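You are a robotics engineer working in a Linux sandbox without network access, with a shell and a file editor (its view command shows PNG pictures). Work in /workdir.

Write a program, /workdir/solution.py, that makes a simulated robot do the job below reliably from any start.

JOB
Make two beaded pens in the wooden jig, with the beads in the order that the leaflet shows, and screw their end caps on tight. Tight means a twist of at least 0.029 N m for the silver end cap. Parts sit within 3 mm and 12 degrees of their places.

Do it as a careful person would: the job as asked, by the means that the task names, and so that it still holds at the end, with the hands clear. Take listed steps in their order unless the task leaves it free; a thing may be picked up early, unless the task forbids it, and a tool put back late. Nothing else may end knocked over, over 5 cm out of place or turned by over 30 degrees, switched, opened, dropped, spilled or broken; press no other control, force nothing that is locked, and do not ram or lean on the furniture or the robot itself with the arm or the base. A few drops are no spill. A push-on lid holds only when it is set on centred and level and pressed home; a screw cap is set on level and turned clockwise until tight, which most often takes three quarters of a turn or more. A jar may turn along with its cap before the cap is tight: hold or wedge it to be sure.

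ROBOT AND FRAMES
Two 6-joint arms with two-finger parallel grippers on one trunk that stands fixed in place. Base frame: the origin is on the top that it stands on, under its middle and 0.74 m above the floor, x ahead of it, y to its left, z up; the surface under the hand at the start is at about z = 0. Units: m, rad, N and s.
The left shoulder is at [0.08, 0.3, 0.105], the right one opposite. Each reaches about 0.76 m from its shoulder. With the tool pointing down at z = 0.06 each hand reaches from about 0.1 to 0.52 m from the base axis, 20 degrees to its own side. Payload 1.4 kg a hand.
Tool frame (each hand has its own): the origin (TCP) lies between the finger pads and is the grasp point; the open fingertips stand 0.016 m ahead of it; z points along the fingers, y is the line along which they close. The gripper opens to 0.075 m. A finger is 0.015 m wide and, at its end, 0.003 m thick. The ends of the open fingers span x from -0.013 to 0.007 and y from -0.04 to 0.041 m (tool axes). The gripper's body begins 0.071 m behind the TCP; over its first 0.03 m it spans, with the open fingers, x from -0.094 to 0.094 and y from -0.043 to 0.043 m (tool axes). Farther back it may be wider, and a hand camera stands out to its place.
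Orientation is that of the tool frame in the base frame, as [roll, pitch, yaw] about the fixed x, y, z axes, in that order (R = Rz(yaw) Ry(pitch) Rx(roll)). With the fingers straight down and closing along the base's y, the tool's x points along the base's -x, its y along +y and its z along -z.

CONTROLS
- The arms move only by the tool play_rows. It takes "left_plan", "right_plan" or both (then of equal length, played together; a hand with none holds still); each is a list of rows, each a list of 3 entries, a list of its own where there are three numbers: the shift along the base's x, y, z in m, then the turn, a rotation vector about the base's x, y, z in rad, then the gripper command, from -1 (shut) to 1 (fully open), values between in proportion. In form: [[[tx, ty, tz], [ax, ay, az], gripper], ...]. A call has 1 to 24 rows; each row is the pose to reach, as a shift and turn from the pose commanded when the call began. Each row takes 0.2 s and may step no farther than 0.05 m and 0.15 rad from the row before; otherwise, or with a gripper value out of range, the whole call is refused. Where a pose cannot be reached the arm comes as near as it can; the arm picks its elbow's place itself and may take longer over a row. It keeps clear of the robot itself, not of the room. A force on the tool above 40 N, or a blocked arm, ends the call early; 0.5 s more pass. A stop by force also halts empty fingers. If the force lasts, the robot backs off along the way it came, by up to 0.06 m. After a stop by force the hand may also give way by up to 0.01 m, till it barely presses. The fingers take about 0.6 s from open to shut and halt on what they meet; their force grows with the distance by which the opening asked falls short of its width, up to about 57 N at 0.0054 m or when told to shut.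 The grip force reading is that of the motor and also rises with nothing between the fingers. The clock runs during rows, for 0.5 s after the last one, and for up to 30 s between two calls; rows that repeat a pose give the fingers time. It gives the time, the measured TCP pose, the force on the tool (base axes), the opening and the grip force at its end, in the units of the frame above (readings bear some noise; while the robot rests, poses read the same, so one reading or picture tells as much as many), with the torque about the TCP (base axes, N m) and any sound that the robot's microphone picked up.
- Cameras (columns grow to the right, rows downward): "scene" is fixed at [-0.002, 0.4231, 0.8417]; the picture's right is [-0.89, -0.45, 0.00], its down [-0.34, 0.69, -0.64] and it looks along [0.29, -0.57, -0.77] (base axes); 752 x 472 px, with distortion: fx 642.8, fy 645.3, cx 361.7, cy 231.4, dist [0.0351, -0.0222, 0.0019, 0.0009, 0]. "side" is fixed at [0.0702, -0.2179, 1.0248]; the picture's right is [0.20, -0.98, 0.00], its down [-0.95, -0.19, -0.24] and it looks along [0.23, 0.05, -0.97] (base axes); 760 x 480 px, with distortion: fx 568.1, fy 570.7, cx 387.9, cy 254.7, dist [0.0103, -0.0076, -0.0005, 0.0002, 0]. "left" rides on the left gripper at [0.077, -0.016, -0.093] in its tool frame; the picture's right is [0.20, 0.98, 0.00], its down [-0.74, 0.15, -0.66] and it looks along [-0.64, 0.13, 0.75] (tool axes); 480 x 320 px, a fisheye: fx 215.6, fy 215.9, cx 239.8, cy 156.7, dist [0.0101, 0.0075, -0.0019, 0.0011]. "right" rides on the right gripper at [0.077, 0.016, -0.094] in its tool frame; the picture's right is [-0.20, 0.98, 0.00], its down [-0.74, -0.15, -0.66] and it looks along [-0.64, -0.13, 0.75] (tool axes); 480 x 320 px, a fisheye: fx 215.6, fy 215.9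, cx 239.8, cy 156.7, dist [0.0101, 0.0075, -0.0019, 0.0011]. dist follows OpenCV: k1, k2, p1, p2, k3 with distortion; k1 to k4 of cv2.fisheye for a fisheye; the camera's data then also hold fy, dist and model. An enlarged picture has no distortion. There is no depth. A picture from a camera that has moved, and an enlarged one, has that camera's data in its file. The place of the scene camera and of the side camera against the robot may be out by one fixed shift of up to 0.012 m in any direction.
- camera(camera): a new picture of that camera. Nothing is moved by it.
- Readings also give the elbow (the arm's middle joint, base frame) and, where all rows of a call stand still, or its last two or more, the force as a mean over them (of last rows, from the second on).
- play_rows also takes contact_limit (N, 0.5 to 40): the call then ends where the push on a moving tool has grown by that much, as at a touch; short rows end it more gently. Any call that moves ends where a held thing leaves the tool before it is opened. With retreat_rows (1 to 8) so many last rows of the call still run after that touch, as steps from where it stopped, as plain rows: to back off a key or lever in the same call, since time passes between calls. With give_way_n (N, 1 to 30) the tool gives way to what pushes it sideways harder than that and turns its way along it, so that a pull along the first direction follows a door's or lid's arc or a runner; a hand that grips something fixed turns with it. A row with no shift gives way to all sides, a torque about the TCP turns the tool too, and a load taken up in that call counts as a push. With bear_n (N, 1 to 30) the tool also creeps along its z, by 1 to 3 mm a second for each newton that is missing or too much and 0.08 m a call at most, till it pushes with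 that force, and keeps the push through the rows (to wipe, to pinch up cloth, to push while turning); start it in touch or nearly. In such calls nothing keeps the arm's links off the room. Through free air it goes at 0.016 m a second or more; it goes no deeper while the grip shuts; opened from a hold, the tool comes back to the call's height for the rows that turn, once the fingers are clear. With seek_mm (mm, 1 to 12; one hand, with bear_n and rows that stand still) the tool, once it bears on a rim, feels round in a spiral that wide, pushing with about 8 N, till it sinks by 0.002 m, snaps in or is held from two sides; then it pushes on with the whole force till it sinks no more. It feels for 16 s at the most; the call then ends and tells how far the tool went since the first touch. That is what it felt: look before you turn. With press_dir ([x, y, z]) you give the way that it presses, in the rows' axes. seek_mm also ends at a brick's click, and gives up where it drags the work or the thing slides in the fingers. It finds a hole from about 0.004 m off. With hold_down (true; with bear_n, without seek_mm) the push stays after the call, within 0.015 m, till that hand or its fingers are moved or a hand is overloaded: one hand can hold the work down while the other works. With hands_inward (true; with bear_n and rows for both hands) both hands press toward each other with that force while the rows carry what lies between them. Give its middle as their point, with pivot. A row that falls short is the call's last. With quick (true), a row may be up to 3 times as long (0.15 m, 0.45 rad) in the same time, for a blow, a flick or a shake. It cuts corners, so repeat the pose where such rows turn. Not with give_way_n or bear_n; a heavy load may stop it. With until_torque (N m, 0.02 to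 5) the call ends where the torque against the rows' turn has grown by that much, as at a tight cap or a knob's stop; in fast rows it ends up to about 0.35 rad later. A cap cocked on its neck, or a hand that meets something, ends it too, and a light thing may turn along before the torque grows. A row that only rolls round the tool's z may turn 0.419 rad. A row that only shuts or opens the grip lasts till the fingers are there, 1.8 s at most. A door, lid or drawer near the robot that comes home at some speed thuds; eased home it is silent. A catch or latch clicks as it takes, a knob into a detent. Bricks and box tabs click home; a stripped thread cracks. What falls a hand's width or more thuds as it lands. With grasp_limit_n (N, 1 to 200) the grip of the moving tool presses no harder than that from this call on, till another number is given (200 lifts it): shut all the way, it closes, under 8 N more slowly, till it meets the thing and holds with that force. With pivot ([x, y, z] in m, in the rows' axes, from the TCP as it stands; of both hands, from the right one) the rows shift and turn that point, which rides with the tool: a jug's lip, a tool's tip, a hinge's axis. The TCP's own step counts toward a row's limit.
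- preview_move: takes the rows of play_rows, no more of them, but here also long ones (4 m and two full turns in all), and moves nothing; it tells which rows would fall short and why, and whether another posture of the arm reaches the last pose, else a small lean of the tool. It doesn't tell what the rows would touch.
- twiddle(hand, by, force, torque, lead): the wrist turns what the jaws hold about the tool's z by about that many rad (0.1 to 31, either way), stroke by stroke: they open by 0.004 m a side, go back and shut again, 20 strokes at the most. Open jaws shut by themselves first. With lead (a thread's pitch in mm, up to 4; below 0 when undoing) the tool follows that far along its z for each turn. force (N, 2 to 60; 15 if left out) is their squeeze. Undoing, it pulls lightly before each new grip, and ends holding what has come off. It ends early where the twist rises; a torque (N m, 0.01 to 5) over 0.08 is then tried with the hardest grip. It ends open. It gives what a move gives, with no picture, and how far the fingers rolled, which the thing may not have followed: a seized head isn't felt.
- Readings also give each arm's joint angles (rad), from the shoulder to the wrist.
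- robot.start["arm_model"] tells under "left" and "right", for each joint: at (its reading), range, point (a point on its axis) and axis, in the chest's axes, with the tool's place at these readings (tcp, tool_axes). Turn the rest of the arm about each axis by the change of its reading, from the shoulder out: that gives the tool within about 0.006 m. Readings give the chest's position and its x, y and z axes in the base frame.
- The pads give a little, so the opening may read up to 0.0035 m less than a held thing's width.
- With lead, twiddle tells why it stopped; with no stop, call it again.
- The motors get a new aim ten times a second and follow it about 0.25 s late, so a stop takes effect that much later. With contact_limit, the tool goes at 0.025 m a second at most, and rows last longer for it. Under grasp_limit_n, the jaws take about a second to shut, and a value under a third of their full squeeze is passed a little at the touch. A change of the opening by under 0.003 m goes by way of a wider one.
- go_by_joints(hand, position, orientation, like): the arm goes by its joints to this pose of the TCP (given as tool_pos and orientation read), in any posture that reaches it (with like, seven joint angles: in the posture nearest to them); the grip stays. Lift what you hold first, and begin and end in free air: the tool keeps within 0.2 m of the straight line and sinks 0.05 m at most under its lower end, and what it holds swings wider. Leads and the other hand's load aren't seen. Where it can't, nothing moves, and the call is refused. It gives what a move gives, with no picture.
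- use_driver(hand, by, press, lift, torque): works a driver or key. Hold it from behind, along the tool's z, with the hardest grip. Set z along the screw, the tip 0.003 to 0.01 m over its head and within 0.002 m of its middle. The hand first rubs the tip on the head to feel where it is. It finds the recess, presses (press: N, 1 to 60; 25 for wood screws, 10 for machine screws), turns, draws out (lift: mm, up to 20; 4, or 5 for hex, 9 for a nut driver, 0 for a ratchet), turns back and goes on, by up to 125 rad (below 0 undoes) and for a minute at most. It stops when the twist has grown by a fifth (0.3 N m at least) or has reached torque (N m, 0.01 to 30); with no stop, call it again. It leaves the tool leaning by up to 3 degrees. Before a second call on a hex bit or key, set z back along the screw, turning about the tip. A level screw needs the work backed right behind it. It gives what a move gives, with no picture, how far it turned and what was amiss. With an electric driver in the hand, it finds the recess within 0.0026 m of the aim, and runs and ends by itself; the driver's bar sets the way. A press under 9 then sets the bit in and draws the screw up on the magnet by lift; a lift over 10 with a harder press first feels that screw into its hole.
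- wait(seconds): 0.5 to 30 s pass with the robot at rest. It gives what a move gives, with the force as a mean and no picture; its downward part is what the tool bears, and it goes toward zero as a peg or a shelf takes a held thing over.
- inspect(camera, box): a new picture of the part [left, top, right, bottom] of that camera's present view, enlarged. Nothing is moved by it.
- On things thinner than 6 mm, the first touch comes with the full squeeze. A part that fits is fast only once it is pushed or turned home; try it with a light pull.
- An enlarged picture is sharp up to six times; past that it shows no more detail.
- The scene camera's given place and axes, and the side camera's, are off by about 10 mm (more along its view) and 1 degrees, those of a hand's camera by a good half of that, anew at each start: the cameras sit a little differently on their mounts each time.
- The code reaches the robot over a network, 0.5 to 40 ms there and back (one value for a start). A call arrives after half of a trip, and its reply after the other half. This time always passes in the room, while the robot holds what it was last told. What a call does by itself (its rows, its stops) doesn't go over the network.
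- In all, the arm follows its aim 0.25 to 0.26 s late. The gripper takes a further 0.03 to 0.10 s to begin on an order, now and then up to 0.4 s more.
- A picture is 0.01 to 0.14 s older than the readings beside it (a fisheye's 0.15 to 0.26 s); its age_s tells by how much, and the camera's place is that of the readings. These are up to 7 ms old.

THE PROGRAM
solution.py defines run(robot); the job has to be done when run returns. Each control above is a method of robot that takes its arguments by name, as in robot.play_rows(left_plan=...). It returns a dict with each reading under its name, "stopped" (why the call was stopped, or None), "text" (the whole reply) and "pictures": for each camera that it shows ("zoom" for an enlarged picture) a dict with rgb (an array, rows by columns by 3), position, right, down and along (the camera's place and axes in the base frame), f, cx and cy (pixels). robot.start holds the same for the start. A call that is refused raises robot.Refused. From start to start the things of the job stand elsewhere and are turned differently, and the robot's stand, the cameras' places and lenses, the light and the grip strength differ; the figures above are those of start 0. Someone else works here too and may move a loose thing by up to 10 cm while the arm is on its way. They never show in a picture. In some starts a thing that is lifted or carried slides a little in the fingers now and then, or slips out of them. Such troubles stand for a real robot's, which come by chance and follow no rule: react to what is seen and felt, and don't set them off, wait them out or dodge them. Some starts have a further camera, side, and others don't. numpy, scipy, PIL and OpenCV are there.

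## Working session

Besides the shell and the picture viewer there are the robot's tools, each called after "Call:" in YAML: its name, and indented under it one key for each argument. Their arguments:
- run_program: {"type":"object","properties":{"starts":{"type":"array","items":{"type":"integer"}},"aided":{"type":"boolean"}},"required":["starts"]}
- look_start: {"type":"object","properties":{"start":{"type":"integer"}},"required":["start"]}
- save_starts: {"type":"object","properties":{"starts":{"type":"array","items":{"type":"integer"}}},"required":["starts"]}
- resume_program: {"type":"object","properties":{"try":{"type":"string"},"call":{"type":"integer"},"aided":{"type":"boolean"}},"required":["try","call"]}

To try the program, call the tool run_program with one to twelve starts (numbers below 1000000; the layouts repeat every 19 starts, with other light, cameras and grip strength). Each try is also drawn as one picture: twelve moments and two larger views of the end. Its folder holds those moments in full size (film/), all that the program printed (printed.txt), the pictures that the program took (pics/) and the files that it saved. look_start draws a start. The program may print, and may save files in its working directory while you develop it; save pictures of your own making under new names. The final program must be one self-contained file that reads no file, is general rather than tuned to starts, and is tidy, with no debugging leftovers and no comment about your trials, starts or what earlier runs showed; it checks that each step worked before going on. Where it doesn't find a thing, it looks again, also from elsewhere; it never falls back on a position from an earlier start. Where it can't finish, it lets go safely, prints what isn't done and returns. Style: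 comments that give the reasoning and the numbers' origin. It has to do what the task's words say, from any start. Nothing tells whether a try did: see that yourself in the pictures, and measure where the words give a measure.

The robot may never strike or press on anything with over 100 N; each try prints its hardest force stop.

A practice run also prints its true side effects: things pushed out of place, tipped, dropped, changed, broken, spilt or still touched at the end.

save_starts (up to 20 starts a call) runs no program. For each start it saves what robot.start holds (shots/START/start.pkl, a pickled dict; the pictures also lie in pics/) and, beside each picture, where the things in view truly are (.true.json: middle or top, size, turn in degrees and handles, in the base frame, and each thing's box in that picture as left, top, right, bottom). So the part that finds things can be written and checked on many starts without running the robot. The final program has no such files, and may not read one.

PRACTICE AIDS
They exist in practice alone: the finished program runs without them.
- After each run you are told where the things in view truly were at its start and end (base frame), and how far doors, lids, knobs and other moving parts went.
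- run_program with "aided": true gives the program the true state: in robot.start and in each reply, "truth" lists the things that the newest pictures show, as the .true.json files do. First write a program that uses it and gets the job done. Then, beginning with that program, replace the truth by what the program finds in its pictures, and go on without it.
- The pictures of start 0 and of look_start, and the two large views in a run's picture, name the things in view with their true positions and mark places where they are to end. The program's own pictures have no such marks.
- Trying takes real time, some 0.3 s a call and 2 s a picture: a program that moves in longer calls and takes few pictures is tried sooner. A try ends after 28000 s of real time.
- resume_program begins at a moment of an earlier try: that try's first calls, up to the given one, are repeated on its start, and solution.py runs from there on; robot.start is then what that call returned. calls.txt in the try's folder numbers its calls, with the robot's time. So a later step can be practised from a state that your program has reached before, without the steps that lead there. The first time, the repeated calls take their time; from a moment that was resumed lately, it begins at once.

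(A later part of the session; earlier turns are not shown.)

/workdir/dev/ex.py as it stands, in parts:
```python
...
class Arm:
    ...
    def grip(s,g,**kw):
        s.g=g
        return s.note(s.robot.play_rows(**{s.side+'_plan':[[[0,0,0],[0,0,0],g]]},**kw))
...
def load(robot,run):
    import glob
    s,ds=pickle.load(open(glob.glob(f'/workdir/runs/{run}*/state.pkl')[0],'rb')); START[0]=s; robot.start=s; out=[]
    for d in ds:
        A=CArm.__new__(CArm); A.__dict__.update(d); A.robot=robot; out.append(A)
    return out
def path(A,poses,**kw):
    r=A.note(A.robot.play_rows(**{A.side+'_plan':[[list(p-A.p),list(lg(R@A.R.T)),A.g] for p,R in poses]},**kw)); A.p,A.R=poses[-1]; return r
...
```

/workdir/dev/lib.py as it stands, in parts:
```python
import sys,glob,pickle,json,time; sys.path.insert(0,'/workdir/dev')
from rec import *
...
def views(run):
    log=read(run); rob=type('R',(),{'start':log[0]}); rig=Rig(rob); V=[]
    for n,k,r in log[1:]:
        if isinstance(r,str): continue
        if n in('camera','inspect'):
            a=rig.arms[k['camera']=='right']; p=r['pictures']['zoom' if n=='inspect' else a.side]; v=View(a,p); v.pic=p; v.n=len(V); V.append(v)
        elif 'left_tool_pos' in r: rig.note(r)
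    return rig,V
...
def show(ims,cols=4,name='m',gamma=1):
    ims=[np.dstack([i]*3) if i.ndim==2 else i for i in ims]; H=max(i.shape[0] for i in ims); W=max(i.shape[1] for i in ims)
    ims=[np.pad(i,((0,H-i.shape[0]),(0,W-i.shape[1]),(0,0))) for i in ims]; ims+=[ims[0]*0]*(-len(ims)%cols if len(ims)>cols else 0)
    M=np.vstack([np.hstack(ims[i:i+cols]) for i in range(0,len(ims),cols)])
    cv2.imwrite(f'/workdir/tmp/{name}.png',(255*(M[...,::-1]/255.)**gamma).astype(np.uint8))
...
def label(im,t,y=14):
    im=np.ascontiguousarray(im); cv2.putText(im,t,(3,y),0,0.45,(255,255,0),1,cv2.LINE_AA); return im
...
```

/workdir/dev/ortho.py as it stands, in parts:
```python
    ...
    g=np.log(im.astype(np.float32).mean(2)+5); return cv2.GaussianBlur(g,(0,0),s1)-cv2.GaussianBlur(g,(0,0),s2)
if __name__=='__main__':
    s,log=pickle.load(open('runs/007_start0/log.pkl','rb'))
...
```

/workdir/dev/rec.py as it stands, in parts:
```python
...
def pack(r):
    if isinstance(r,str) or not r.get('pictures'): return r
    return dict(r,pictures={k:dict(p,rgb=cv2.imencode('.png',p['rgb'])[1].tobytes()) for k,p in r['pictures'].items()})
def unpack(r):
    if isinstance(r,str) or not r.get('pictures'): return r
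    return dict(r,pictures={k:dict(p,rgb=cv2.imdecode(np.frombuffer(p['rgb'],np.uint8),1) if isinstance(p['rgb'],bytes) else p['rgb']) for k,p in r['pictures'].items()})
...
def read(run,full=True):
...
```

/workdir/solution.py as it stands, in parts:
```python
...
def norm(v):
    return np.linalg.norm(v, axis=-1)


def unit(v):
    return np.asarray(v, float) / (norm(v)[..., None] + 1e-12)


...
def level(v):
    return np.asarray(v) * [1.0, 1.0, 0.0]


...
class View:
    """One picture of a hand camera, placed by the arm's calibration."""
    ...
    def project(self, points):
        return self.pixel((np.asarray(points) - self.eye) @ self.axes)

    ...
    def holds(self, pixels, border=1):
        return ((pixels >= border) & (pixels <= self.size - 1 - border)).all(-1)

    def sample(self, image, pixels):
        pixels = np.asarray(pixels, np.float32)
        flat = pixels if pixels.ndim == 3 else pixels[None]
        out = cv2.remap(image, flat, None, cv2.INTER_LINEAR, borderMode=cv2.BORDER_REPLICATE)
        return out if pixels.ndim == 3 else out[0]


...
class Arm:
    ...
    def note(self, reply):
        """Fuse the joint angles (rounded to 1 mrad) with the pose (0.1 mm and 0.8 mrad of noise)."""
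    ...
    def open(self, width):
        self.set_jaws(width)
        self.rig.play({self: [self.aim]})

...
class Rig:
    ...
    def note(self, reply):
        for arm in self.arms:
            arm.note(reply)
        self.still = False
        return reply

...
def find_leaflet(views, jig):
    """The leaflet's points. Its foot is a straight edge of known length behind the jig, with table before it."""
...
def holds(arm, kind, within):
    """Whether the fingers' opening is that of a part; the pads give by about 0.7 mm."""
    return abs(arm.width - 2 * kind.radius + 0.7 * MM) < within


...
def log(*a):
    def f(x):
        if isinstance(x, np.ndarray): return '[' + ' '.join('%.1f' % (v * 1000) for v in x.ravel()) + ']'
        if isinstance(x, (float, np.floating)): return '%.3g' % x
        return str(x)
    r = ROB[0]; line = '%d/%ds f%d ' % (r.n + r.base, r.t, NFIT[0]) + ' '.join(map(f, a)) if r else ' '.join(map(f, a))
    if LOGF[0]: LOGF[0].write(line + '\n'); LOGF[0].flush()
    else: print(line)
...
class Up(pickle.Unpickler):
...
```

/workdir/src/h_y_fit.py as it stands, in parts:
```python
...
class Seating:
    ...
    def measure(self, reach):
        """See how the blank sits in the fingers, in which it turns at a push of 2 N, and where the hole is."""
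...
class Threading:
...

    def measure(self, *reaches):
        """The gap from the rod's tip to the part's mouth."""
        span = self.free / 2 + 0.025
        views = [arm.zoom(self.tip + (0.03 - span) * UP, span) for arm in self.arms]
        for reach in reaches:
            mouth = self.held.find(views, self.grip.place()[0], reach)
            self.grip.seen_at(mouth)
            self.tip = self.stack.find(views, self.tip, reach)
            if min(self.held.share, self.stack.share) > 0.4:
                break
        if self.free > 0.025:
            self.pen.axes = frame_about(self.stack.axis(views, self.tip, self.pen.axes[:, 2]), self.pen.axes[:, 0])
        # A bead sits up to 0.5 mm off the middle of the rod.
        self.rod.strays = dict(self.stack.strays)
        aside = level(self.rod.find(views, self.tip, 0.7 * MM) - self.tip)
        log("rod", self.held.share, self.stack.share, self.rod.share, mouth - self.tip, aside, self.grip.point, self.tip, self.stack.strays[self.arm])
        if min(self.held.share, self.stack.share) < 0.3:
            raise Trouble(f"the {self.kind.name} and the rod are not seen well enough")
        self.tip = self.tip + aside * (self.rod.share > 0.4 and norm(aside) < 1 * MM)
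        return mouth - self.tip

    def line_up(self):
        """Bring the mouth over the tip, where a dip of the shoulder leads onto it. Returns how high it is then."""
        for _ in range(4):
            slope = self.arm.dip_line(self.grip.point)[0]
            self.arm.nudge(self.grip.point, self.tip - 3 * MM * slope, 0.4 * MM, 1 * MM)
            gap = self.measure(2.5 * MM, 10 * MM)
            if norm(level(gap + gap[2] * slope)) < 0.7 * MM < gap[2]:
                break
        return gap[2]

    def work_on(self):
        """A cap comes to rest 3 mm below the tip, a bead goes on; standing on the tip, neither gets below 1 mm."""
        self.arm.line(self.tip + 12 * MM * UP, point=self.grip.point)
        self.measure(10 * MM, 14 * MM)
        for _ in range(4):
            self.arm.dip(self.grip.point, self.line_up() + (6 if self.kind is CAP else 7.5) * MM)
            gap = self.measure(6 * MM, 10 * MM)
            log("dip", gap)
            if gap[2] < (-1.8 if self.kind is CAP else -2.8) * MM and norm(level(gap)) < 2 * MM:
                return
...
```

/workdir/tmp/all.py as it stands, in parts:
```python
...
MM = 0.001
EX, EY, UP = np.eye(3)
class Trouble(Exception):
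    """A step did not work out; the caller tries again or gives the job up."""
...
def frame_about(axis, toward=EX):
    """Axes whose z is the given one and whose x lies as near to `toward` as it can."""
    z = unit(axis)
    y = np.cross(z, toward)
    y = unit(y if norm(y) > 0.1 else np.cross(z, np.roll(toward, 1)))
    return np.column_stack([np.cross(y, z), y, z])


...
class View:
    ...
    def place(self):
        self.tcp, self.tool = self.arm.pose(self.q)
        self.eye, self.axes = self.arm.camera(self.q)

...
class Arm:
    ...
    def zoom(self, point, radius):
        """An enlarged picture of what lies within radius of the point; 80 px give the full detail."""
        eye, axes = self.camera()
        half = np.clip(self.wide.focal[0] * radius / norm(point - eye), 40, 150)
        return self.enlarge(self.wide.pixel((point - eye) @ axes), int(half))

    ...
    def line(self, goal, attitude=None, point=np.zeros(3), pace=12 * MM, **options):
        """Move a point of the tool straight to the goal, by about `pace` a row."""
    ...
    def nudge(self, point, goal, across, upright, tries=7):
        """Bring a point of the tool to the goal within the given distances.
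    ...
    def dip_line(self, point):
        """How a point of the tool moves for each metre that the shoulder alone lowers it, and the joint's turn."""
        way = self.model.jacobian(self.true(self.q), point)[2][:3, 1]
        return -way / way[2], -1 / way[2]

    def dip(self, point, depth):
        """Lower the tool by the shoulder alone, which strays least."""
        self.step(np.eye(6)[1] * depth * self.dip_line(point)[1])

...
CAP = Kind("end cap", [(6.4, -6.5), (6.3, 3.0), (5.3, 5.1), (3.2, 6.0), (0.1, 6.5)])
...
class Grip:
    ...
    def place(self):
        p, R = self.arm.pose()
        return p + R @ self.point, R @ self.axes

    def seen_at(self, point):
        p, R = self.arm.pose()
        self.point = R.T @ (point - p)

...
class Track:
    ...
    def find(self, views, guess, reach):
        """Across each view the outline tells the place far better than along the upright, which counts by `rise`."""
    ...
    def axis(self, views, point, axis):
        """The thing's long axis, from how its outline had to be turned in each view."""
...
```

Call:
run_program:
  starts: [202,204,205,206,207,208]

```text
start 202: the program ran to its end; ended at 485 s after 525 calls; force stops 0; side effects: none; picture: runs/055_start202/film.png
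truly, at the start (base frame, m): pen blank middle [0.397, 0.196, 0.082], turned -90.0 degrees; purple round bead middle [0.402, -0.045, 0.008], turned -5.0 degrees; black daisy bead middle [0.214, 0.283, 0.009], turned 22.0 degrees; yellow drum bead middle [0.217, 0.046, 0.007], turned -21.0 degrees; pink round bead middle [0.299, 0.286, 0.007], turned -62.0 degrees; pen blank middle [0.394, 0.124, 0.082], turned -90.0 degrees; purple round bead middle [0.386, -0.083, 0.008], turned 92.0 degrees; black daisy bead middle [0.351, -0.158, 0.009], turned -154.0 degrees; yellow drum bead middle [0.257, -0.387, 0.007], turned 107.0 degrees; pink round bead middle [0.311, -0.162, 0.007], turned 9.0 degrees; silver end cap middle [0.232, -0.135, 0.007], turned 91.0 degrees; silver end cap middle [0.325, -0.081, 0.007], turned 15.0 degrees; catch tray middle [0.43, 0.375, 0.009], turned -90.0 degrees; bearing cover middle [0.315, 0.35, 0.005], turned -87.0 degrees; pen blank rack middle [0.395, 0.16, 0.02], turned -90.0 degrees; bearing cover middle [0.315, 0.41, 0.005], turned -93.0 degrees
truly, at the end (base frame, m): pen blank middle [0.276, -0.079, 0.082], turned -151.0 degrees; purple round bead middle [0.276, -0.08, 0.101], turned -20.0 degrees; black daisy bead middle [0.274, -0.001, 0.117], turned -77.0 degrees; yellow drum bead middle [0.277, -0.079, 0.133], turned -37.0 degrees; pink round bead middle [0.275, 0.0, 0.147], turned -155.0 degrees; pen blank middle [0.275, 0.0, 0.082], turned -90.0 degrees; purple round bead middle [0.274, 0.0, 0.101], turned 103.0 degrees; black daisy bead middle [0.277, -0.079, 0.117], turned -155.0 degrees; yellow drum bead middle [0.274, -0.001, 0.133], turned -143.0 degrees; pink round bead middle [0.277, -0.078, 0.147], turned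 20.0 degrees; silver end cap middle [0.278, -0.078, 0.161], turned 90.0 degrees; silver end cap middle [0.275, 0.0, 0.161], turned -173.0 degrees; bead board middle [0.255, -0.241, 0.008], turned -90.0 degrees; crank handle middle [0.187, 0.371, 0.009], turned -90.0 degrees; bearing cover middle [0.315, 0.35, 0.005], turned -87.0 degrees; bearing cover middle [0.315, 0.41, 0.005], turned -93.0 degrees
Both pens are made.

start 204: the program ran to its end; ended at 512 s after 553 calls; force stops 0; side effects: none; picture: runs/055_start204/film.png
truly, at the start (base frame, m): pen blank middle [0.494, 0.061, 0.082], turned -91.0 degrees; purple round bead middle [0.68, -0.014, 0.008], turned -6.0 degrees; black daisy bead middle [0.203, 0.09, 0.009], turned 160.0 degrees; yellow drum bead middle [0.354, 0.058, 0.017], turned 152.0 degrees; pink round bead middle [0.272, 0.071, 0.007], turned 15.0 degrees; pen blank middle [0.489, -0.01, 0.082], turned -91.0 degrees; purple round bead middle [0.257, -0.397, 0.008], turned 179.0 degrees; black daisy bead middle [0.209, -0.328, 0.009], turned 114.0 degrees; yellow drum bead middle [0.298, -0.135, 0.007], turned 2.0 degrees; pink round bead middle [0.251, -0.073, 0.007], turned -136.0 degrees; silver end cap middle [0.406, 0.149, 0.007], turned 59.0 degrees; silver end cap middle [0.234, -0.243, 0.007], turned 45.0 degrees; bearing cover middle [0.415, 0.31, 0.005], turned -93.0 degrees; bearing cover middle [0.415, 0.25, 0.005], turned -87.0 degrees; bead board middle [0.355, -0.34, 0.008], turned -90.0 degrees; crank handle middle [0.287, 0.271, 0.009], turned -90.0 degrees
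truly, at the end (base frame, m): pen blank middle [0.376, -0.18, 0.082], turned -90.0 degrees; purple round bead middle [0.377, -0.18, 0.101], turned -63.0 degrees; black daisy bead middle [0.374, -0.1, 0.117], turned 141.0 degrees; yellow drum bead middle [0.374, -0.1, 0.133], turned 143.0 degrees; pink round bead middle [0.377, -0.18, 0.147], turned -16.0 degrees; pen blank middle [0.374, -0.1, 0.082], turned -89.0 degrees; purple round bead middle [0.374, -0.1, 0.101], turned -77.0 degrees; black daisy bead middle [0.377, -0.18, 0.117], turned -158.0 degrees; yellow drum bead middle [0.377, -0.18, 0.133], turned -8.0 degrees; pink round bead middle [0.374, -0.1, 0.147], turned -137.0 degrees; silver end cap middle [0.374, -0.1, 0.161], turned 62.0 degrees; silver end cap middle [0.377, -0.179, 0.161], turned 105.0 degrees; crank handle middle [0.287, 0.271, 0.009], turned -90.0 degrees; thumb nut middle [0.275, 0.44, 0.008], turned 90.0 degrees; bead board middle [0.355, -0.34, 0.008], turned -90.0 degrees; bearing cover middle [0.415, 0.31, 0.005], turned -93.0 degrees
Both pens are made.

start 205: the program ran to its end; ended at 667 s after 680 calls; force stops 0; side effects: none; picture: runs/055_start205/film.png
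truly, at the start (base frame, m): pen blank middle [0.446, 0.227, 0.082], turned -108.0 degrees; purple round bead middle [0.245, -0.108, 0.008], turned 1.0 degrees; black daisy bead middle [0.278, 0.294, 0.009], turned 71.0 degrees; yellow drum bead middle [0.223, 0.072, 0.007], turned 25.0 degrees; pink round bead middle [0.375, 0.054, 0.007], turned -122.0 degrees; pen blank middle [0.421, 0.159, 0.082], turned -108.0 degrees; purple round bead middle [0.208, -0.247, 0.008], turned -46.0 degrees; black daisy bead middle [0.221, -0.31, 0.009], turned -143.0 degrees; yellow drum bead middle [0.388, -0.094, 0.007], turned 47.0 degrees; pink round bead middle [0.379, -0.006, 0.007], turned -9.0 degrees; silver end cap middle [0.226, -0.012, 0.007], turned 135.0 degrees; silver end cap middle [0.379, -0.166, 0.006], turned 166.0 degrees; bearing cover middle [0.365, 0.35, 0.005], turned -87.0 degrees; pen blank rack middle [0.434, 0.193, 0.02], turned -108.0 degrees; bead board middle [0.321, -0.242, 0.008], turned -90.0 degrees; leaflet middle [0.546, -0.234, 0.133], turned -90.0 degrees
truly, at the end (base frame, m): pen blank middle [0.325, 0.001, 0.082], turned -151.0 degrees; purple round bead middle [0.325, -0.081, 0.101], turned 18.0 degrees; black daisy bead middle [0.324, 0.002, 0.117], turned 1.0 degrees; yellow drum bead middle [0.324, 0.003, 0.133], turned 2.0 degrees; pink round bead middle [0.325, -0.081, 0.147], turned -91.0 degrees; pen blank middle [0.325, -0.08, 0.082], turned 150.0 degrees; purple round bead middle [0.325, 0.002, 0.101], turned 34.0 degrees; black daisy bead middle [0.325, -0.081, 0.117], turned -30.0 degrees; yellow drum bead middle [0.325, -0.08, 0.133], turned 106.0 degrees; pink round bead middle [0.324, 0.002, 0.147], turned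 70.0 degrees; silver end cap middle [0.324, 0.003, 0.161], turned 124.0 degrees; silver end cap middle [0.325, -0.081, 0.161], turned -129.0 degrees; crank handle middle [0.237, 0.371, 0.009], turned -90.0 degrees; bead board middle [0.321, -0.243, 0.008], turned -90.0 degrees; bearing cover middle [0.365, 0.35, 0.005], turned -87.0 degrees; bead board middle [0.305, 0.16, 0.008], turned -90.0 degrees
Trouble: the yellow bead is not where it was seen
Trouble: no posture serves both hands at the jig
Trouble: no posture serves both hands at the jig
Both pens are made.

start 206: the program ran to its end; ended at 499 s after 559 calls; force stops 0; side effects: none; picture: runs/055_start206/film.png
truly, at the start (base frame, m): pen blank middle [0.491, 0.255, 0.082], turned -93.0 degrees; purple round bead middle [0.27, 0.153, 0.008], turned -172.0 degrees; black daisy bead middle [0.442, 0.108, 0.009], turned 71.0 degrees; yellow drum bead middle [0.336, 0.29, 0.017], turned -118.0 degrees; pink round bead middle [0.62, 0.19, 0.007], turned 45.0 degrees; pen blank middle [0.484, 0.183, 0.082], turned -93.0 degrees; purple round bead middle [0.433, -0.182, 0.008], turned -79.0 degrees; black daisy bead middle [0.327, -0.335, 0.009], turned 128.0 degrees; yellow drum bead middle [0.266, -0.143, 0.007], turned 107.0 degrees; pink round bead middle [0.426, 0.008, 0.007], turned 114.0 degrees; silver end cap middle [0.297, 0.012, 0.007], turned -147.0 degrees; silver end cap middle [0.439, -0.074, 0.007], turned -91.0 degrees; bead board middle [0.373, 0.242, 0.008], turned -98.0 degrees; pen blank rack middle [0.487, 0.219, 0.02], turned -93.0 degrees; bearing cover middle [0.415, 0.4, 0.005], turned -87.0 degrees; bead board middle [0.355, -0.19, 0.008], turned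 -90.0 degrees
truly, at the end (base frame, m): pen blank middle [0.375, 0.05, 0.082], turned -150.0 degrees; purple round bead middle [0.374, 0.049, 0.101], turned 164.0 degrees; black daisy bead middle [0.374, 0.05, 0.117], turned 118.0 degrees; yellow drum bead middle [0.374, 0.05, 0.133], turned -158.0 degrees; pink round bead middle [0.373, -0.029, 0.147], turned -42.0 degrees; pen blank middle [0.374, -0.03, 0.082], turned 150.0 degrees; purple round bead middle [0.374, -0.029, 0.101], turned -59.0 degrees; black daisy bead middle [0.373, -0.03, 0.117], turned 178.0 degrees; yellow drum bead middle [0.373, -0.03, 0.133], turned 107.0 degrees; pink round bead middle [0.374, 0.05, 0.147], turned 84.0 degrees; silver end cap middle [0.374, 0.05, 0.161], turned -151.0 degrees; silver end cap middle [0.373, -0.029, 0.161], turned -153.0 degrees; crank handle middle [0.287, 0.421, 0.009], turned -90.0 degrees; bead board middle [0.373, 0.241, 0.008], turned -99.0 degrees; bead board middle [0.355, -0.19, 0.008], turned -90.0 degrees; bearing cover middle [0.415, 0.4, 0.005], turned -87.0 degrees
Trouble: no posture serves both hands at the jig
Trouble: no posture serves both hands at the jig
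Both pens are made.

start 207: the program ran to its end; ended at 521 s after 568 calls; force stops 0; side effects: none; picture: runs/055_start207/film.png
truly, at the start (base frame, m): pen blank middle [0.511, 0.198, 0.082], turned -63.0 degrees; purple round bead middle [0.443, 0.288, 0.008], turned 39.0 degrees; black daisy bead middle [0.394, 0.283, 0.009], turned 127.0 degrees; yellow drum bead middle [0.319, 0.026, 0.007], turned -147.0 degrees; pink round bead middle [0.246, 0.001, 0.007], turned -2.0 degrees; pen blank middle [0.542, 0.132, 0.082], turned -63.0 degrees; purple round bead middle [0.465, -0.236, 0.008], turned -160.0 degrees; black daisy bead middle [0.255, -0.297, 0.009], turned 124.0 degrees; yellow drum bead middle [0.232, -0.181, 0.007], turned 174.0 degrees; pink round bead middle [0.222, -0.046, 0.007], turned 81.0 degrees; silver end cap middle [0.187, 0.036, 0.007], turned -107.0 degrees; silver end cap middle [0.159, -0.134, 0.007], turned 68.0 degrees; bearing cover middle [0.415, 0.35, 0.005], turned -87.0 degrees; bead board middle [0.355, -0.24, 0.008], turned -90.0 degrees; bearing cover middle [0.415, 0.41, 0.005], turned -93.0 degrees; crank handle middle [0.287, 0.371, 0.009], turned -90.0 degrees
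truly, at the end (base frame, m): pen blank middle [0.375, -0.079, 0.082], turned -90.0 degrees; purple round bead middle [0.375, -0.079, 0.101], turned -65.0 degrees; black daisy bead middle [0.374, 0.0, 0.117], turned 46.0 degrees; yellow drum bead middle [0.374, -0.079, 0.133], turned -173.0 degrees; pink round bead middle [0.375, -0.079, 0.147], turned -22.0 degrees; pen blank middle [0.375, 0.0, 0.082], turned -89.0 degrees; purple round bead middle [0.375, 0.0, 0.101], turned -109.0 degrees; black daisy bead middle [0.374, -0.079, 0.117], turned -165.0 degrees; yellow drum bead middle [0.374, 0.0, 0.133], turned 154.0 degrees; pink round bead middle [0.375, 0.0, 0.147], turned 73.0 degrees; silver end cap middle [0.375, 0.0, 0.161], turned -126.0 degrees; silver end cap middle [0.375, -0.079, 0.161], turned 98.0 degrees; crank handle middle [0.287, 0.371, 0.009], turned -90.0 degrees; bead board middle [0.355, -0.24, 0.008], turned -90.0 degrees; bead board middle [0.355, 0.16, 0.008], turned -90.0 degrees; bearing cover middle [0.415, 0.35, 0.005], turned -87.0 degrees
Both pens are made.

start 208: the program ran to its end; ended at 496 s after 534 calls; force stops 0; side effects: none; picture: runs/055_start208/film.png
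truly, at the start (base frame, m): pen blank middle [0.491, 0.286, 0.082], turned -106.0 degrees; purple round bead middle [0.308, 0.292, 0.018], turned -20.0 degrees; black daisy bead middle [0.348, 0.277, 0.019], turned -61.0 degrees; yellow drum bead middle [0.614, 0.168, 0.007], turned 52.0 degrees; pink round bead middle [0.289, 0.139, 0.007], turned 127.0 degrees; pen blank middle [0.469, 0.217, 0.082], turned -106.0 degrees; purple round bead middle [0.339, -0.249, 0.008], turned 106.0 degrees; black daisy bead middle [0.448, 0.029, 0.009], turned 119.0 degrees; yellow drum bead middle [0.405, -0.254, 0.007], turned 131.0 degrees; pink round bead middle [0.187, -0.076, 0.007], turned 147.0 degrees; silver end cap middle [0.538, 0.132, 0.007], turned 115.0 degrees; silver end cap middle [0.201, 0.098, 0.007], turned -54.0 degrees; bead board middle [0.338, 0.297, 0.008], turned -108.0 degrees; pen blank rack middle [0.48, 0.252, 0.02], turned -106.0 degrees; bearing cover middle [0.415, 0.45, 0.005], turned -87.0 degrees; bead board middle [0.355, -0.14, 0.008], turned -90.0 degrees
truly, at the end (base frame, m): pen blank middle [0.376, 0.1, 0.082], turned -90.0 degrees; purple round bead middle [0.376, 0.099, 0.101], turned -64.0 degrees; black daisy bead middle [0.375, 0.02, 0.117], turned -113.0 degrees; yellow drum bead middle [0.377, 0.099, 0.133], turned 11.0 degrees; pink round bead middle [0.374, 0.02, 0.147], turned 128.0 degrees; pen blank middle [0.375, 0.02, 0.082], turned 150.0 degrees; purple round bead middle [0.375, 0.02, 0.101], turned 158.0 degrees; black daisy bead middle [0.376, 0.099, 0.117], turned 71.0 degrees; yellow drum bead middle [0.375, 0.02, 0.133], turned -169.0 degrees; pink round bead middle [0.376, 0.099, 0.147], turned -173.0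 degrees; silver end cap middle [0.377, 0.099, 0.161], turned 84.0 degrees; silver end cap middle [0.375, 0.02, 0.161], turned -63.0 degrees; bead board middle [0.338, 0.297, 0.008], turned -108.0 degrees; crank handle middle [0.287, 0.471, 0.009], turned -90.0 degrees; bead board middle [0.355, -0.14, 0.008], turned -90.0 degrees; bearing cover middle [0.415, 0.45, 0.005], turned -87.0 degrees
Both pens are made.
```

```bash
cd /workdir; cat dev/lg.sh; for s in 205 206; do grep -n -B6 -A8 "TROUBLE no posture" runs/055_start$s/log.txt | cut -c1-170 | head -40; done; python3 tmp/th.py 055; grep -h "ASTRAY\|may " runs/05[035]_*/log.txt | cut -c1-220 | head -20
```

```text
#!/bin/bash
# lg.sh RUN [pattern] : short view of a log
for d in /workdir/runs/$1*; do echo "== $(basename $d)"; grep -E "${2:-TROUBLE|Error|Trouble:|Lost:|END|LEFT}" $d/log.txt | cut -c1-${3:-150}; done
124-498/477s f83 STEP fetch_part pink bead
125-500/477s f83 pick [379.7 -2.1 6.3] [0.0 0.0 1000.0] right 5.87 -0.524 0.25 True
126-507/488s f84 seen 0.594 0.5 True [-0.4 -3.4 2.1]
127-510/491s f84 down [-0.3 0.2 1.5]
128-511/493s f84 width 0.0146
129-512/495s f84 STEP thread
130:512/495s f84 TROUBLE no posture serves both hands at the jig 
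131-512/495s f84 STEP thread
132:512/495s f84 TROUBLE no posture serves both hands at the jig 
133-512/495s f84 STEP put_down
134-512/495s f84 put [227.3 39.0 6.3] 0.639 0.251 0
135-517/505s f84 STEP fetch_part pink bead
136-519/505s f84 pick [227.0 38.8 6.3] [0.0 0.0 1000.0] right 0.721 1.05 0.55 True
137-524/509s f85 seen 0.736 0.5 True [-0.2 -0.2 1.6]
138-526/511s f85 down [0.1 0.2 1.5]
139-527/513s f85 width 0.0146
140-528/514s f85 STEP thread
120-416/369s f86 pick [424.9 6.7 6.3] [0.0 0.0 1000.0] left 5.52 -0.175 0.25 True
121-421/375s f87 seen 0.147 -0.25 False [-3.8 4.6 -9.4]
122-424/378s f88 seen 0.601 0.5 True [-1.6 1.9 2.5]
123-427/381s f88 down [0.0 0.2 1.2]
124-428/383s f88 width 0.0152
125-429/385s f88 STEP thread
126:429/385s f88 TROUBLE no posture serves both hands at the jig 
127-429/385s f88 STEP thread
128:429/385s f88 TROUBLE no posture serves both hands at the jig 
129-429/385s f88 STEP put_down
130-429/385s f88 put [270.7 -28.3 6.3] 0.809 0.258 0
131-434/395s f88 STEP fetch_part pink bead
132-436/395s f88 pick [270.6 -29.7 6.3] [0.0 0.0 1000.0] left 0.721 -1.05 0.55 True
133-441/399s f89 seen 0.816 0.496 True [-1.1 0.9 3.4]
134-444/402s f89 down [0.0 -1.4 0.4]
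135-445/404s f89 width 0.0153
136-446/405s f89 STEP thread
purple held[0.64 0.75 0.85] stack[0.71 0.8  0.91] rod[0.67 0.75 0.91] aside[0.   0.   0.14] z[157.6 158.6 160.2] dipz[-9.   -7.85 -5.  ] dipr[0.1  0.26 1.3 ] on[0.68 0.81 0.86] dips[1. 1. 1.]
daisy held[0.66 0.77 0.92] stack[0.71 0.79 0.86] rod[0.62 0.8  0.9 ] aside[0.  0.  0.1] z[158.5  160.05 160.8 ] dipz[-9.3  -7.55 -5.1 ] dipr[0.1  0.41 0.72] on[0.65 0.75 0.8 ] dips[1. 1. 1.]
yellow held[0.59 0.69 0.9 ] stack[0.66 0.74 0.82] rod[0.61 0.8  0.93] aside[0.   0.   0.14] z[158.7 160.2 161.5] dipz[-9.4  -7.55 -6.6 ] dipr[0.1  0.47 0.81] on[0.62 0.88 0.92] dips[1. 1. 1.]
pink held[0.65 0.77 0.81] stack[0.52 0.77 0.86] rod[0.54 0.76 0.91] aside[0.   0.22 0.71] z[158.7 160.1 161.4] dipz[-9.7  -7.45 -5.9 ] dipr[0.1  0.38 0.92] on[0.59 0.68 0.73] dips[1. 1. 1.]
end held[0.61 0.73 0.82] stack[0.55 0.7  0.77] rod[0.   0.63 0.92] aside[0.   0.1  0.82] z[158.7 160.6 181. ] dipz[-3.7  -3.45 -2.7 ] dipr[0.1  0.41 0.63] on[0.61 0.74 0.81] dips[1. 1. 1.]
474/441s f101 ASTRAY stopped in row 1 (left hand): the held thing left the tool; the commanded pose is now the measured one [-410.3 287.7 -809.7 571.4 -217.3 -354.5]
456/415s f93 may left hand would fall short: row 13 (row 13: joint 4 at its end (1 is at the shoulder); short by 0.015 m and 5.952 rad; another posture of the arm reaches the last pose)
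181/165s f32 may left hand would fall short: row 22 (row 22: the arm would meet the robot's body; short by 0.019 m and 0.0 rad; another posture of the arm reaches the last pose)
184/169s f32 may left hand would fall short: row 22 (row 22: the arm would meet the robot's body; short by 0.019 m and 0.0 rad; another posture of the arm reaches the last pose)
```

```bash
cd /workdir; cat > tmp/leaf.py <<'E'
import sys,glob,os,pickle; sys.path[:0]=['/workdir/dev','/workdir']
import solution as S, numpy as np, cv2
from rec import *
from lib import show,label
def survey(run):
    """calibrated job + wide views of the first sweep"""
    ck=sorted(glob.glob(f'runs/{run}/ck*.pkl'))[0]; n=int(ck[-8:-4]); job=S.Up(open(ck,'rb')).load(); V=[]
    f=open(f'runs/{run}/log00.pkl','rb'); pickle.load(f)
    for i in range(n):
        try: nm,k,r=pickle.load(f)
        except EOFError: break
        if isinstance(r,str): continue
        if nm=='camera': a=job.rig.arms[k['camera']=='right']; V.append(S.View(a,unpack(r)['pictures'][a.side]))
        elif 'left_tool_pos' in r: job.rig.note(r)
    return job,V
if __name__=='__main__':
    ims=[]
    for lay in range(19):
        ds=[d[5:] for d in sorted(glob.glob('runs/0[45]*_start*')) if int(d.split('start')[1])%19==lay and glob.glob(d+'/ck00*.pkl') and d[5:8]>='049']
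        if not ds: ds=[d[5:] for d in sorted(glob.glob('runs/04*_start*')) if int(d.split('start')[1])%19==lay and glob.glob(d+'/ck00*.pkl')]
        im=np.zeros((190,300,3),np.uint8)
        try:
            job,V=survey(ds[-1]); L=S.find_leaflet(V,np.mean(job.scene.holes,0)); c=S.level(L.mean(0))
            w=np.linalg.svd(S.level(L)-c,full_matrices=False)[2][0]; w=w*-np.sign(w[1]); h=np.cross(S.UP,w)
            u,v=np.meshgrid(np.linspace(-.21,.21,300),np.linspace(1,0,190))
            P=c+u[...,None]*w-(1-v[...,None])*0.0965*h+v[...,None]*[0,0,.265]; nrm=S.unit(-h*.265+S.UP*.0965)
            best=np.zeros(u.shape)
            for x in V:
                px=x.project(P); q=x.holds(px)*x.sample(x.arm.clear,px)*(S.unit(x.eye-P)@nrm)/S.norm(x.eye-P)
                im=np.where((q>best)[...,None],x.sample(x.rgb,px),im); best=np.maximum(best,q)
            im=np.clip(im*(220/np.percentile(im,90)),0,255).astype(np.uint8)
        except Exception as e: print(lay,repr(e))
        ims.append(label(im.copy(),str(lay),185))
    show(ims,5)
E
python3 tmp/leaf.py
```

```text
11 IndexError('list index out of range')/workdir/tmp/leaf.py:7: DeprecationWarning: Pickle, copy, and deepcopy support will be removed from itertools in Python 3.14.
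  ck=sorted(glob.glob(f'runs/{run}/ck*.pkl'))[0]; n=int(ck[-8:-4]); job=S.Up(open(ck,'rb')).load(); V=[]
```

View /workdir/tmp/m.png

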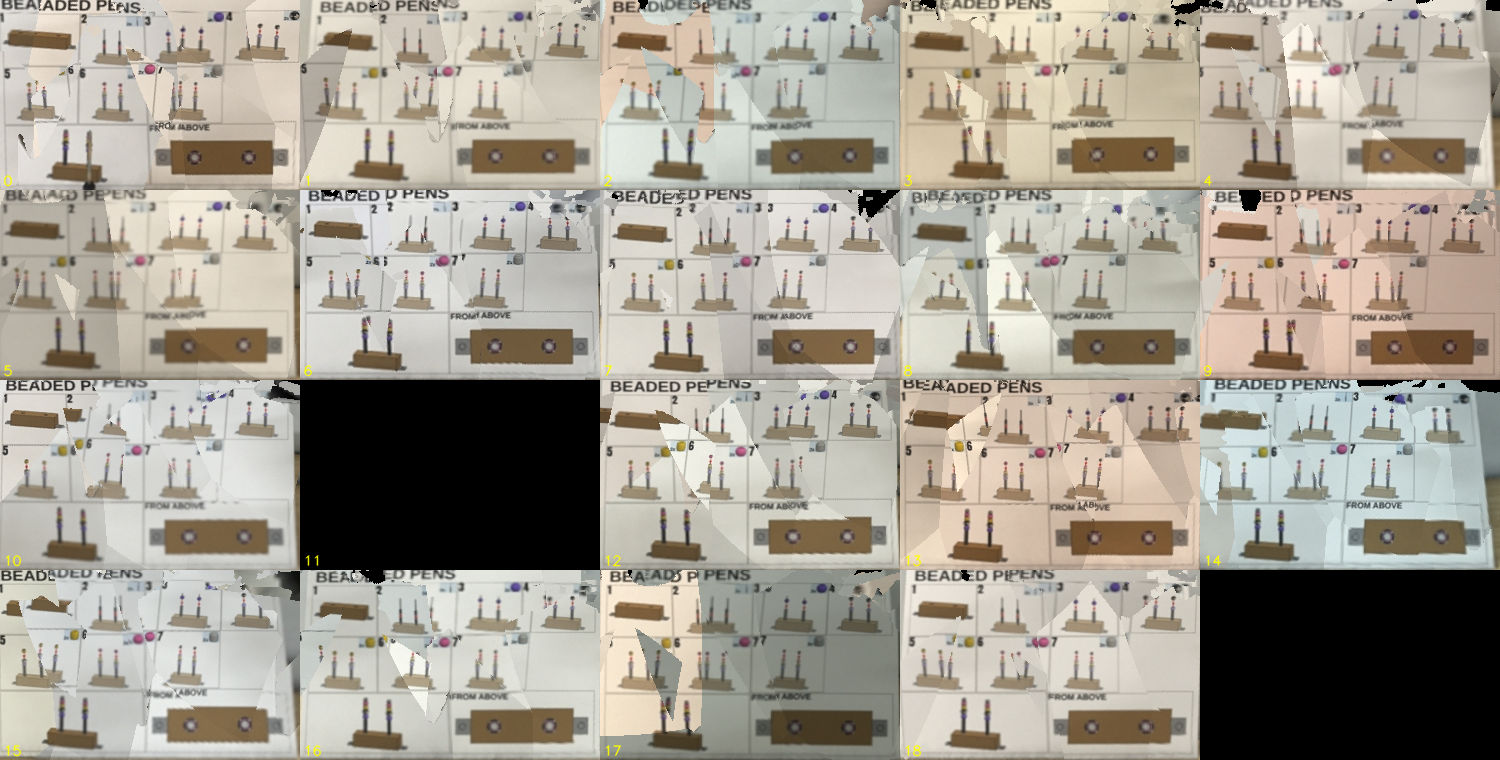

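```bash
cd /workdir; grep -H -B7 -A6 " 181.0\]" runs/055_*/log.txt | cut -c6-200; cat dev/fm2.py
```

```text
055_start207/log.txt-471/440s f97 width 0.012
055_start207/log.txt-472/442s f97 STEP thread
055_start207/log.txt-472/442s f97 posts left 6.46 3.78 [0.6 0.9]
055_start207/log.txt-480/449s f99 rod 0.755 0.678 0.677 [3.1 -1.1 8.1] [0.1 0.1 0.0] [5.6 0.4 18.4] [380.5 -78.0 160.1] [0.3 -0.3 0.7]
055_start207/log.txt-490/456s f101 rod 0.731 0.547 0 [-0.1 0.0 -3.0] [-0.0 0.0 -0.0] [6.0 0.2 18.0] [380.3 -77.6 163.3] [0.3 -0.2 0.8]
055_start207/log.txt-500/462s f103 rod 0.746 0.671 0 [0.0 -0.3 -3.6] [-0.0 0.0 -0.0] [5.7 0.3 18.4] [379.9 -77.0 167.8] [0.2 -0.1 0.5]
055_start207/log.txt-510/469s f105 rod 0.733 0.662 0 [0.4 -0.4 -3.7] [-0.0 0.0 -0.0] [5.5 0.3 17.8] [378.6 -75.7 174.8] [0.1 -0.1 0.2]
055_start207/log.txt:519/475s f107 rod 0.699 0.751 0 [0.2 -0.2 -3.8] [-0.0 0.0 -0.0] [5.6 0.3 17.9] [377.9 -74.9 181.0] [0.0 -0.0 0.1]
055_start207/log.txt-523/477s f109 rod 0.732 0.742 0 [-0.0 -0.1 -3.5] [-0.0 0.0 -0.0] [5.5 0.3 18.0] [378.2 -75.3 176.8] [0.1 -0.1 0.3]
055_start207/log.txt-523/477s f109 dip [-0.0 -0.1 -3.5]
055_start207/log.txt-527/481s f110 on 0.666 [0.9 -0.5 -1.1] True
055_start207/log.txt-527/481s f110 STEP _noscrew
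055_start207/log.txt-527/481s f110 STEP fetch_part end cap
055_start207/log.txt-529/481s f110 pick [188.0 36.0 6.5] [0.0 0.0 1000.0] right 0.72 1.22 0.55 True
"""montage from several runs: fm2.py cols size RUN:a:b ..."""
import sys,glob,cv2,numpy as np
cols=int(sys.argv[1]); H=int(sys.argv[2]); ims=[]
for a in sys.argv[3:]:
    r,*ab=a.split(':'); d='/workdir/tmp/fit' if r=='tmp' else sorted(glob.glob(f'/workdir/runs/*{r}*'))[-1]+'/fit'
    for i in (range(*map(int,ab)) if len(ab)>1 else [int(ab[0])]):
        im=cv2.imread(f'{d}/{i:03d}.jpg')
        if im is None: continue
        im=cv2.resize(im,(H,H),interpolation=cv2.INTER_AREA); im=(255*(im/255.)**0.8).astype(np.uint8); cv2.putText(im,f'{r[-3:]}:{i}',(3,14),0,0.5,(0,255,255),1); ims.append(im)
ims+=[ims[0]*0]*(-len(ims)%cols); cv2.imwrite('/workdir/tmp/m.png',np.vstack([np.hstack(ims[i:i+cols]) for i in range(0,len(ims),cols)]))
```

```bash
cd /workdir; python3 dev/fm2.py 6 250 055_start207:97:110
```

```text
(no output)
```

View /workdir/tmp/m.png

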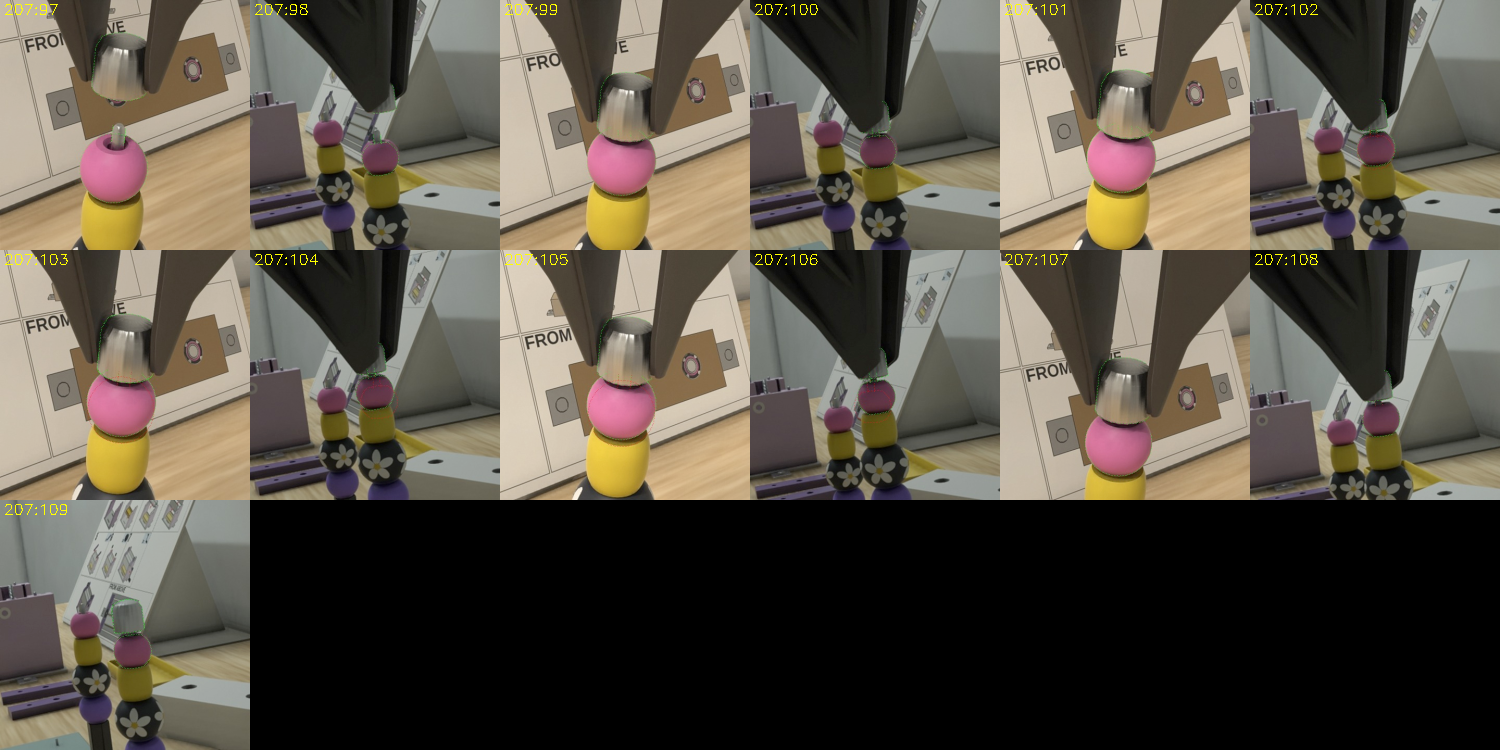

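```bash
cd /workdir; python3 - <<'E'
import re,glob,numpy as np
np.set_printoptions(precision=1,suppress=True,linewidth=200)
vec=lambda l:[np.array(x.split(),float) for x in re.findall(r'\[([^\]]*)\]',l)]
P=[];R=[]
for d in sorted(glob.glob('runs/05[035]_*')):
    prev=None; first=True
    for l in open(d+'/log.txt'):
        w=l.split()
        if len(w)<3: continue
        if w[2]=='STEP': prev=None; first=True; kind=w[4] if len(w)>4 else kind if 'kind' in dir() else ''
        if w[2]=='pen':
            v=vec(l); P.append((np.linalg.norm(v[1]),first,d[5:],w[0],v[1],v[2])); first=False
        if w[2]=='rod':
            v=vec(l)
            if prev is not None: R.append((np.linalg.norm(v[2]-prev),d[5:],w[0],kind,v[2]-prev))
            else: R.append((-1,d[5:],w[0],kind,v[2]))
            prev=v[2]
for x in sorted(P,key=lambda x:-x[0])[:8]: print(*x[1:])
for x in sorted(R,key=lambda x:-x[0])[:6]: print(*x[1:])
for k in ('purple','daisy','yellow','pink','end'):
    a=np.array([x[4] for x in R if x[0]<0 and x[3]==k]); print(k,len(a),np.percentile(a,[0,10,50,90,100],axis=0).T.tolist())
E
```

```text
True 055_start208 121/127s [-6.2  3.5  2.9] [-34.3  10.9   4.9]
True 050_start190 78/77s [ 0.9  5.9 -4.3] [ -0.8 -36.7   4.9]
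True 053_start199 122/127s [-3.   1.3  3.3] [12.1 -1.5 -1.8]
True 050_start194 81/83s [-0.6  4.4  0.7] [  8.8 -13.2  -2.1]
True 055_start207 119/123s [ 1.1  4.2 -0.8] [-4.8 -5.1 -0.8]
True 050_start191 121/120s [-1.5  3.1  2.7] [ -6.7 -13.3  -0.2]
True 055_start205 79/81s [ 0.5 -3.2 -1.9] [-4.6 20.4  3. ]
True 055_start206 79/79s [-0.6 -2.9 -1.8] [ 7.8 16.4  2.3]
050_start190 510/472s end [ 1.6  0.2 -1.8]
055_start202 275/261s daisy [-0.7 -0.4  0.6]
053_start198 356/335s yellow [ 0.9 -0.2 -0.3]
053_start196 217/198s purple [ 0.4 -0.2 -0.8]
053_start203 291/266s daisy [ 0.7 -0.2 -0.5]
053_start199 545/491s end [ 0.5  0.6 -0.4]
purple 32 [[1.7, 4.34, 6.0, 7.7, 11.0], [-0.7, -0.3, -0.1, 0.2, 0.4], [13.6, 15.64, 17.4, 18.89, 19.2]]
daisy 32 [[4.2, 5.3, 6.6, 9.19, 10.2], [-0.9, -0.4, -0.1, 0.2900000000000002, 0.4], [14.4, 15.11, 16.799999999999997, 18.18, 20.1]]
yellow 32 [[3.1, 4.74, 6.25, 7.59, 9.2], [-0.9, -0.4, -0.05, 0.3, 0.5], [14.7, 15.82, 17.4, 18.49, 19.6]]
pink 32 [[3.8, 3.9, 5.25, 7.0, 8.3], [-0.8, -0.2, -0.0, 0.19000000000000022, 0.3], [15.0, 16.130000000000003, 17.65, 18.69, 20.1]]
end 32 [[1.6, 3.21, 4.699999999999999, 7.660000000000001, 9.9], [-0.9, -0.5, -0.2, 0.3, 0.5], [14.5, 16.02, 17.9, 18.89, 20.4]]
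```

```bash
cd /workdir; cp -r src tmp/src_old4; python3 - <<'E'
import re
def sub(f,a,b):
    s=open('src/'+f).read(); assert s.count(a)==1,(f,a,s.count(a)); open('src/'+f,'w').write(s.replace(a,b))
f='h_y_fit.py'
s=open('src/'+f).read()
i=s.index('    def measure(self, *reaches):')
s=s[:i]+'''    def measure(self, *reaches):
        """See where the part sits in the fingers and where the rod's tip is."""
        span = self.free / 2 + 0.025
        views = [arm.zoom(self.tip + (0.03 - span) * UP, span) for arm in self.arms]
        before = self.grip.point
        for reach in reaches:
            self.grip.seen_at(self.held.find(views, self.grip.place()[0], reach))
            tip = self.stack.find(views, self.tip, reach)
            if min(self.held.share, self.stack.share) > 0.4:
                break
        if min(self.held.share, self.stack.share) < 0.3:
            log("unseen", self.held.share, self.stack.share)
            self.grip.point = before
            raise Trouble(f"the {self.kind.name} and the rod are not seen well enough")
        if self.free > 0.025:
            self.pen.axes = frame_about(self.stack.axis(views, tip, self.pen.axes[:, 2]), self.pen.axes[:, 0])
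        # A bead sits up to 0.5 mm off the middle of the rod.
        self.rod.strays = dict(self.stack.strays)
        aside = level(self.rod.find(views, tip, 0.7 * MM) - tip)
        self.tip = tip + aside * (self.rod.share > 0.4 and norm(aside) < 1 * MM)
        log("rod", self.held.share, self.stack.share, self.rod.share, self.gap, aside, self.grip.point, self.tip, self.stack.strays[self.arm])

    @property
    def gap(self):
        """From the rod's tip to the part's mouth."""
        return self.grip.place()[0] - self.tip

    @property
    def is_on(self):
        """A cap comes to rest 3 mm below the tip, a bead goes on; standing on the tip, neither gets below 1 mm."""
        return self.gap[2] < (-1.8 if self.kind is CAP else -2.8) * MM and norm(level(self.gap)) < 2 * MM

    def line_up(self):
        """Bring the mouth over the tip, where a dip of the shoulder leads onto it.

        A step may overshoot onto the rod. A cap is then caught by the thread, and raising it would draw the pen out.
        """
        for _ in range(4):
            slope = self.arm.dip_line(self.grip.point)[0]
            self.arm.nudge(self.grip.point, self.tip - 3 * MM * slope, 0.4 * MM, 1 * MM)
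            self.measure(2.5 * MM, 10 * MM)
            if self.is_on or norm(level(self.gap + self.gap[2] * slope)) < 0.7 * MM < self.gap[2]:
                return

    def work_on(self):
        self.arm.line(self.tip + 12 * MM * UP, point=self.grip.point)
        self.measure(10 * MM, 14 * MM)
        for _ in range(4):
            self.line_up()
            self.arm.dip(self.grip.point, max(self.gap[2] + (6 if self.kind is CAP else 7.5) * MM, 1 * MM))
            self.measure(6 * MM, 10 * MM)
            log("dip", self.gap)
            if self.is_on:
                return
            self.arm.dip(self.grip.point, min(self.gap[2], 0) - 7 * MM)
        raise Trouble(f"the {self.kind.name} does not go onto the rod")
'''
open('src/'+f,'w').write(s)
E
grep -n "TROUBLE" runs/0{49,50,53,55}_*/log.txt | cut -d' ' -f3- | sort | uniq -c
```

```text
      1 TROUBLE no daisy bead is to be seen 
      4 TROUBLE no posture serves both hands at the jig 
      3 TROUBLE no purple bead is to be seen 
      1 TROUBLE the cap has come off 
      1 TROUBLE the daisy bead did not stay on the rod 
     10 TROUBLE the daisy bead is not where it was seen 
      2 TROUBLE the daisy bead is out of reach 
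     14 TROUBLE the end cap is not where it was seen 
      1 TROUBLE the end cap is out of reach 
      3 TROUBLE the fingers missed the pink bead 
      1 TROUBLE the fingers missed the purple bead 
     15 TROUBLE the left arm finds no free way 
      2 TROUBLE the load has slipped out of the fingers 
      1 TROUBLE the pink bead did not stay on the rod 
      3 TROUBLE the pink bead is not where it was seen 
      2 TROUBLE the purple bead is not where it was seen 
      5 TROUBLE the purple bead is out of reach 
      2 TROUBLE the right arm finds no free way 
      1 TROUBLE the yellow bead is not where it was seen 
```

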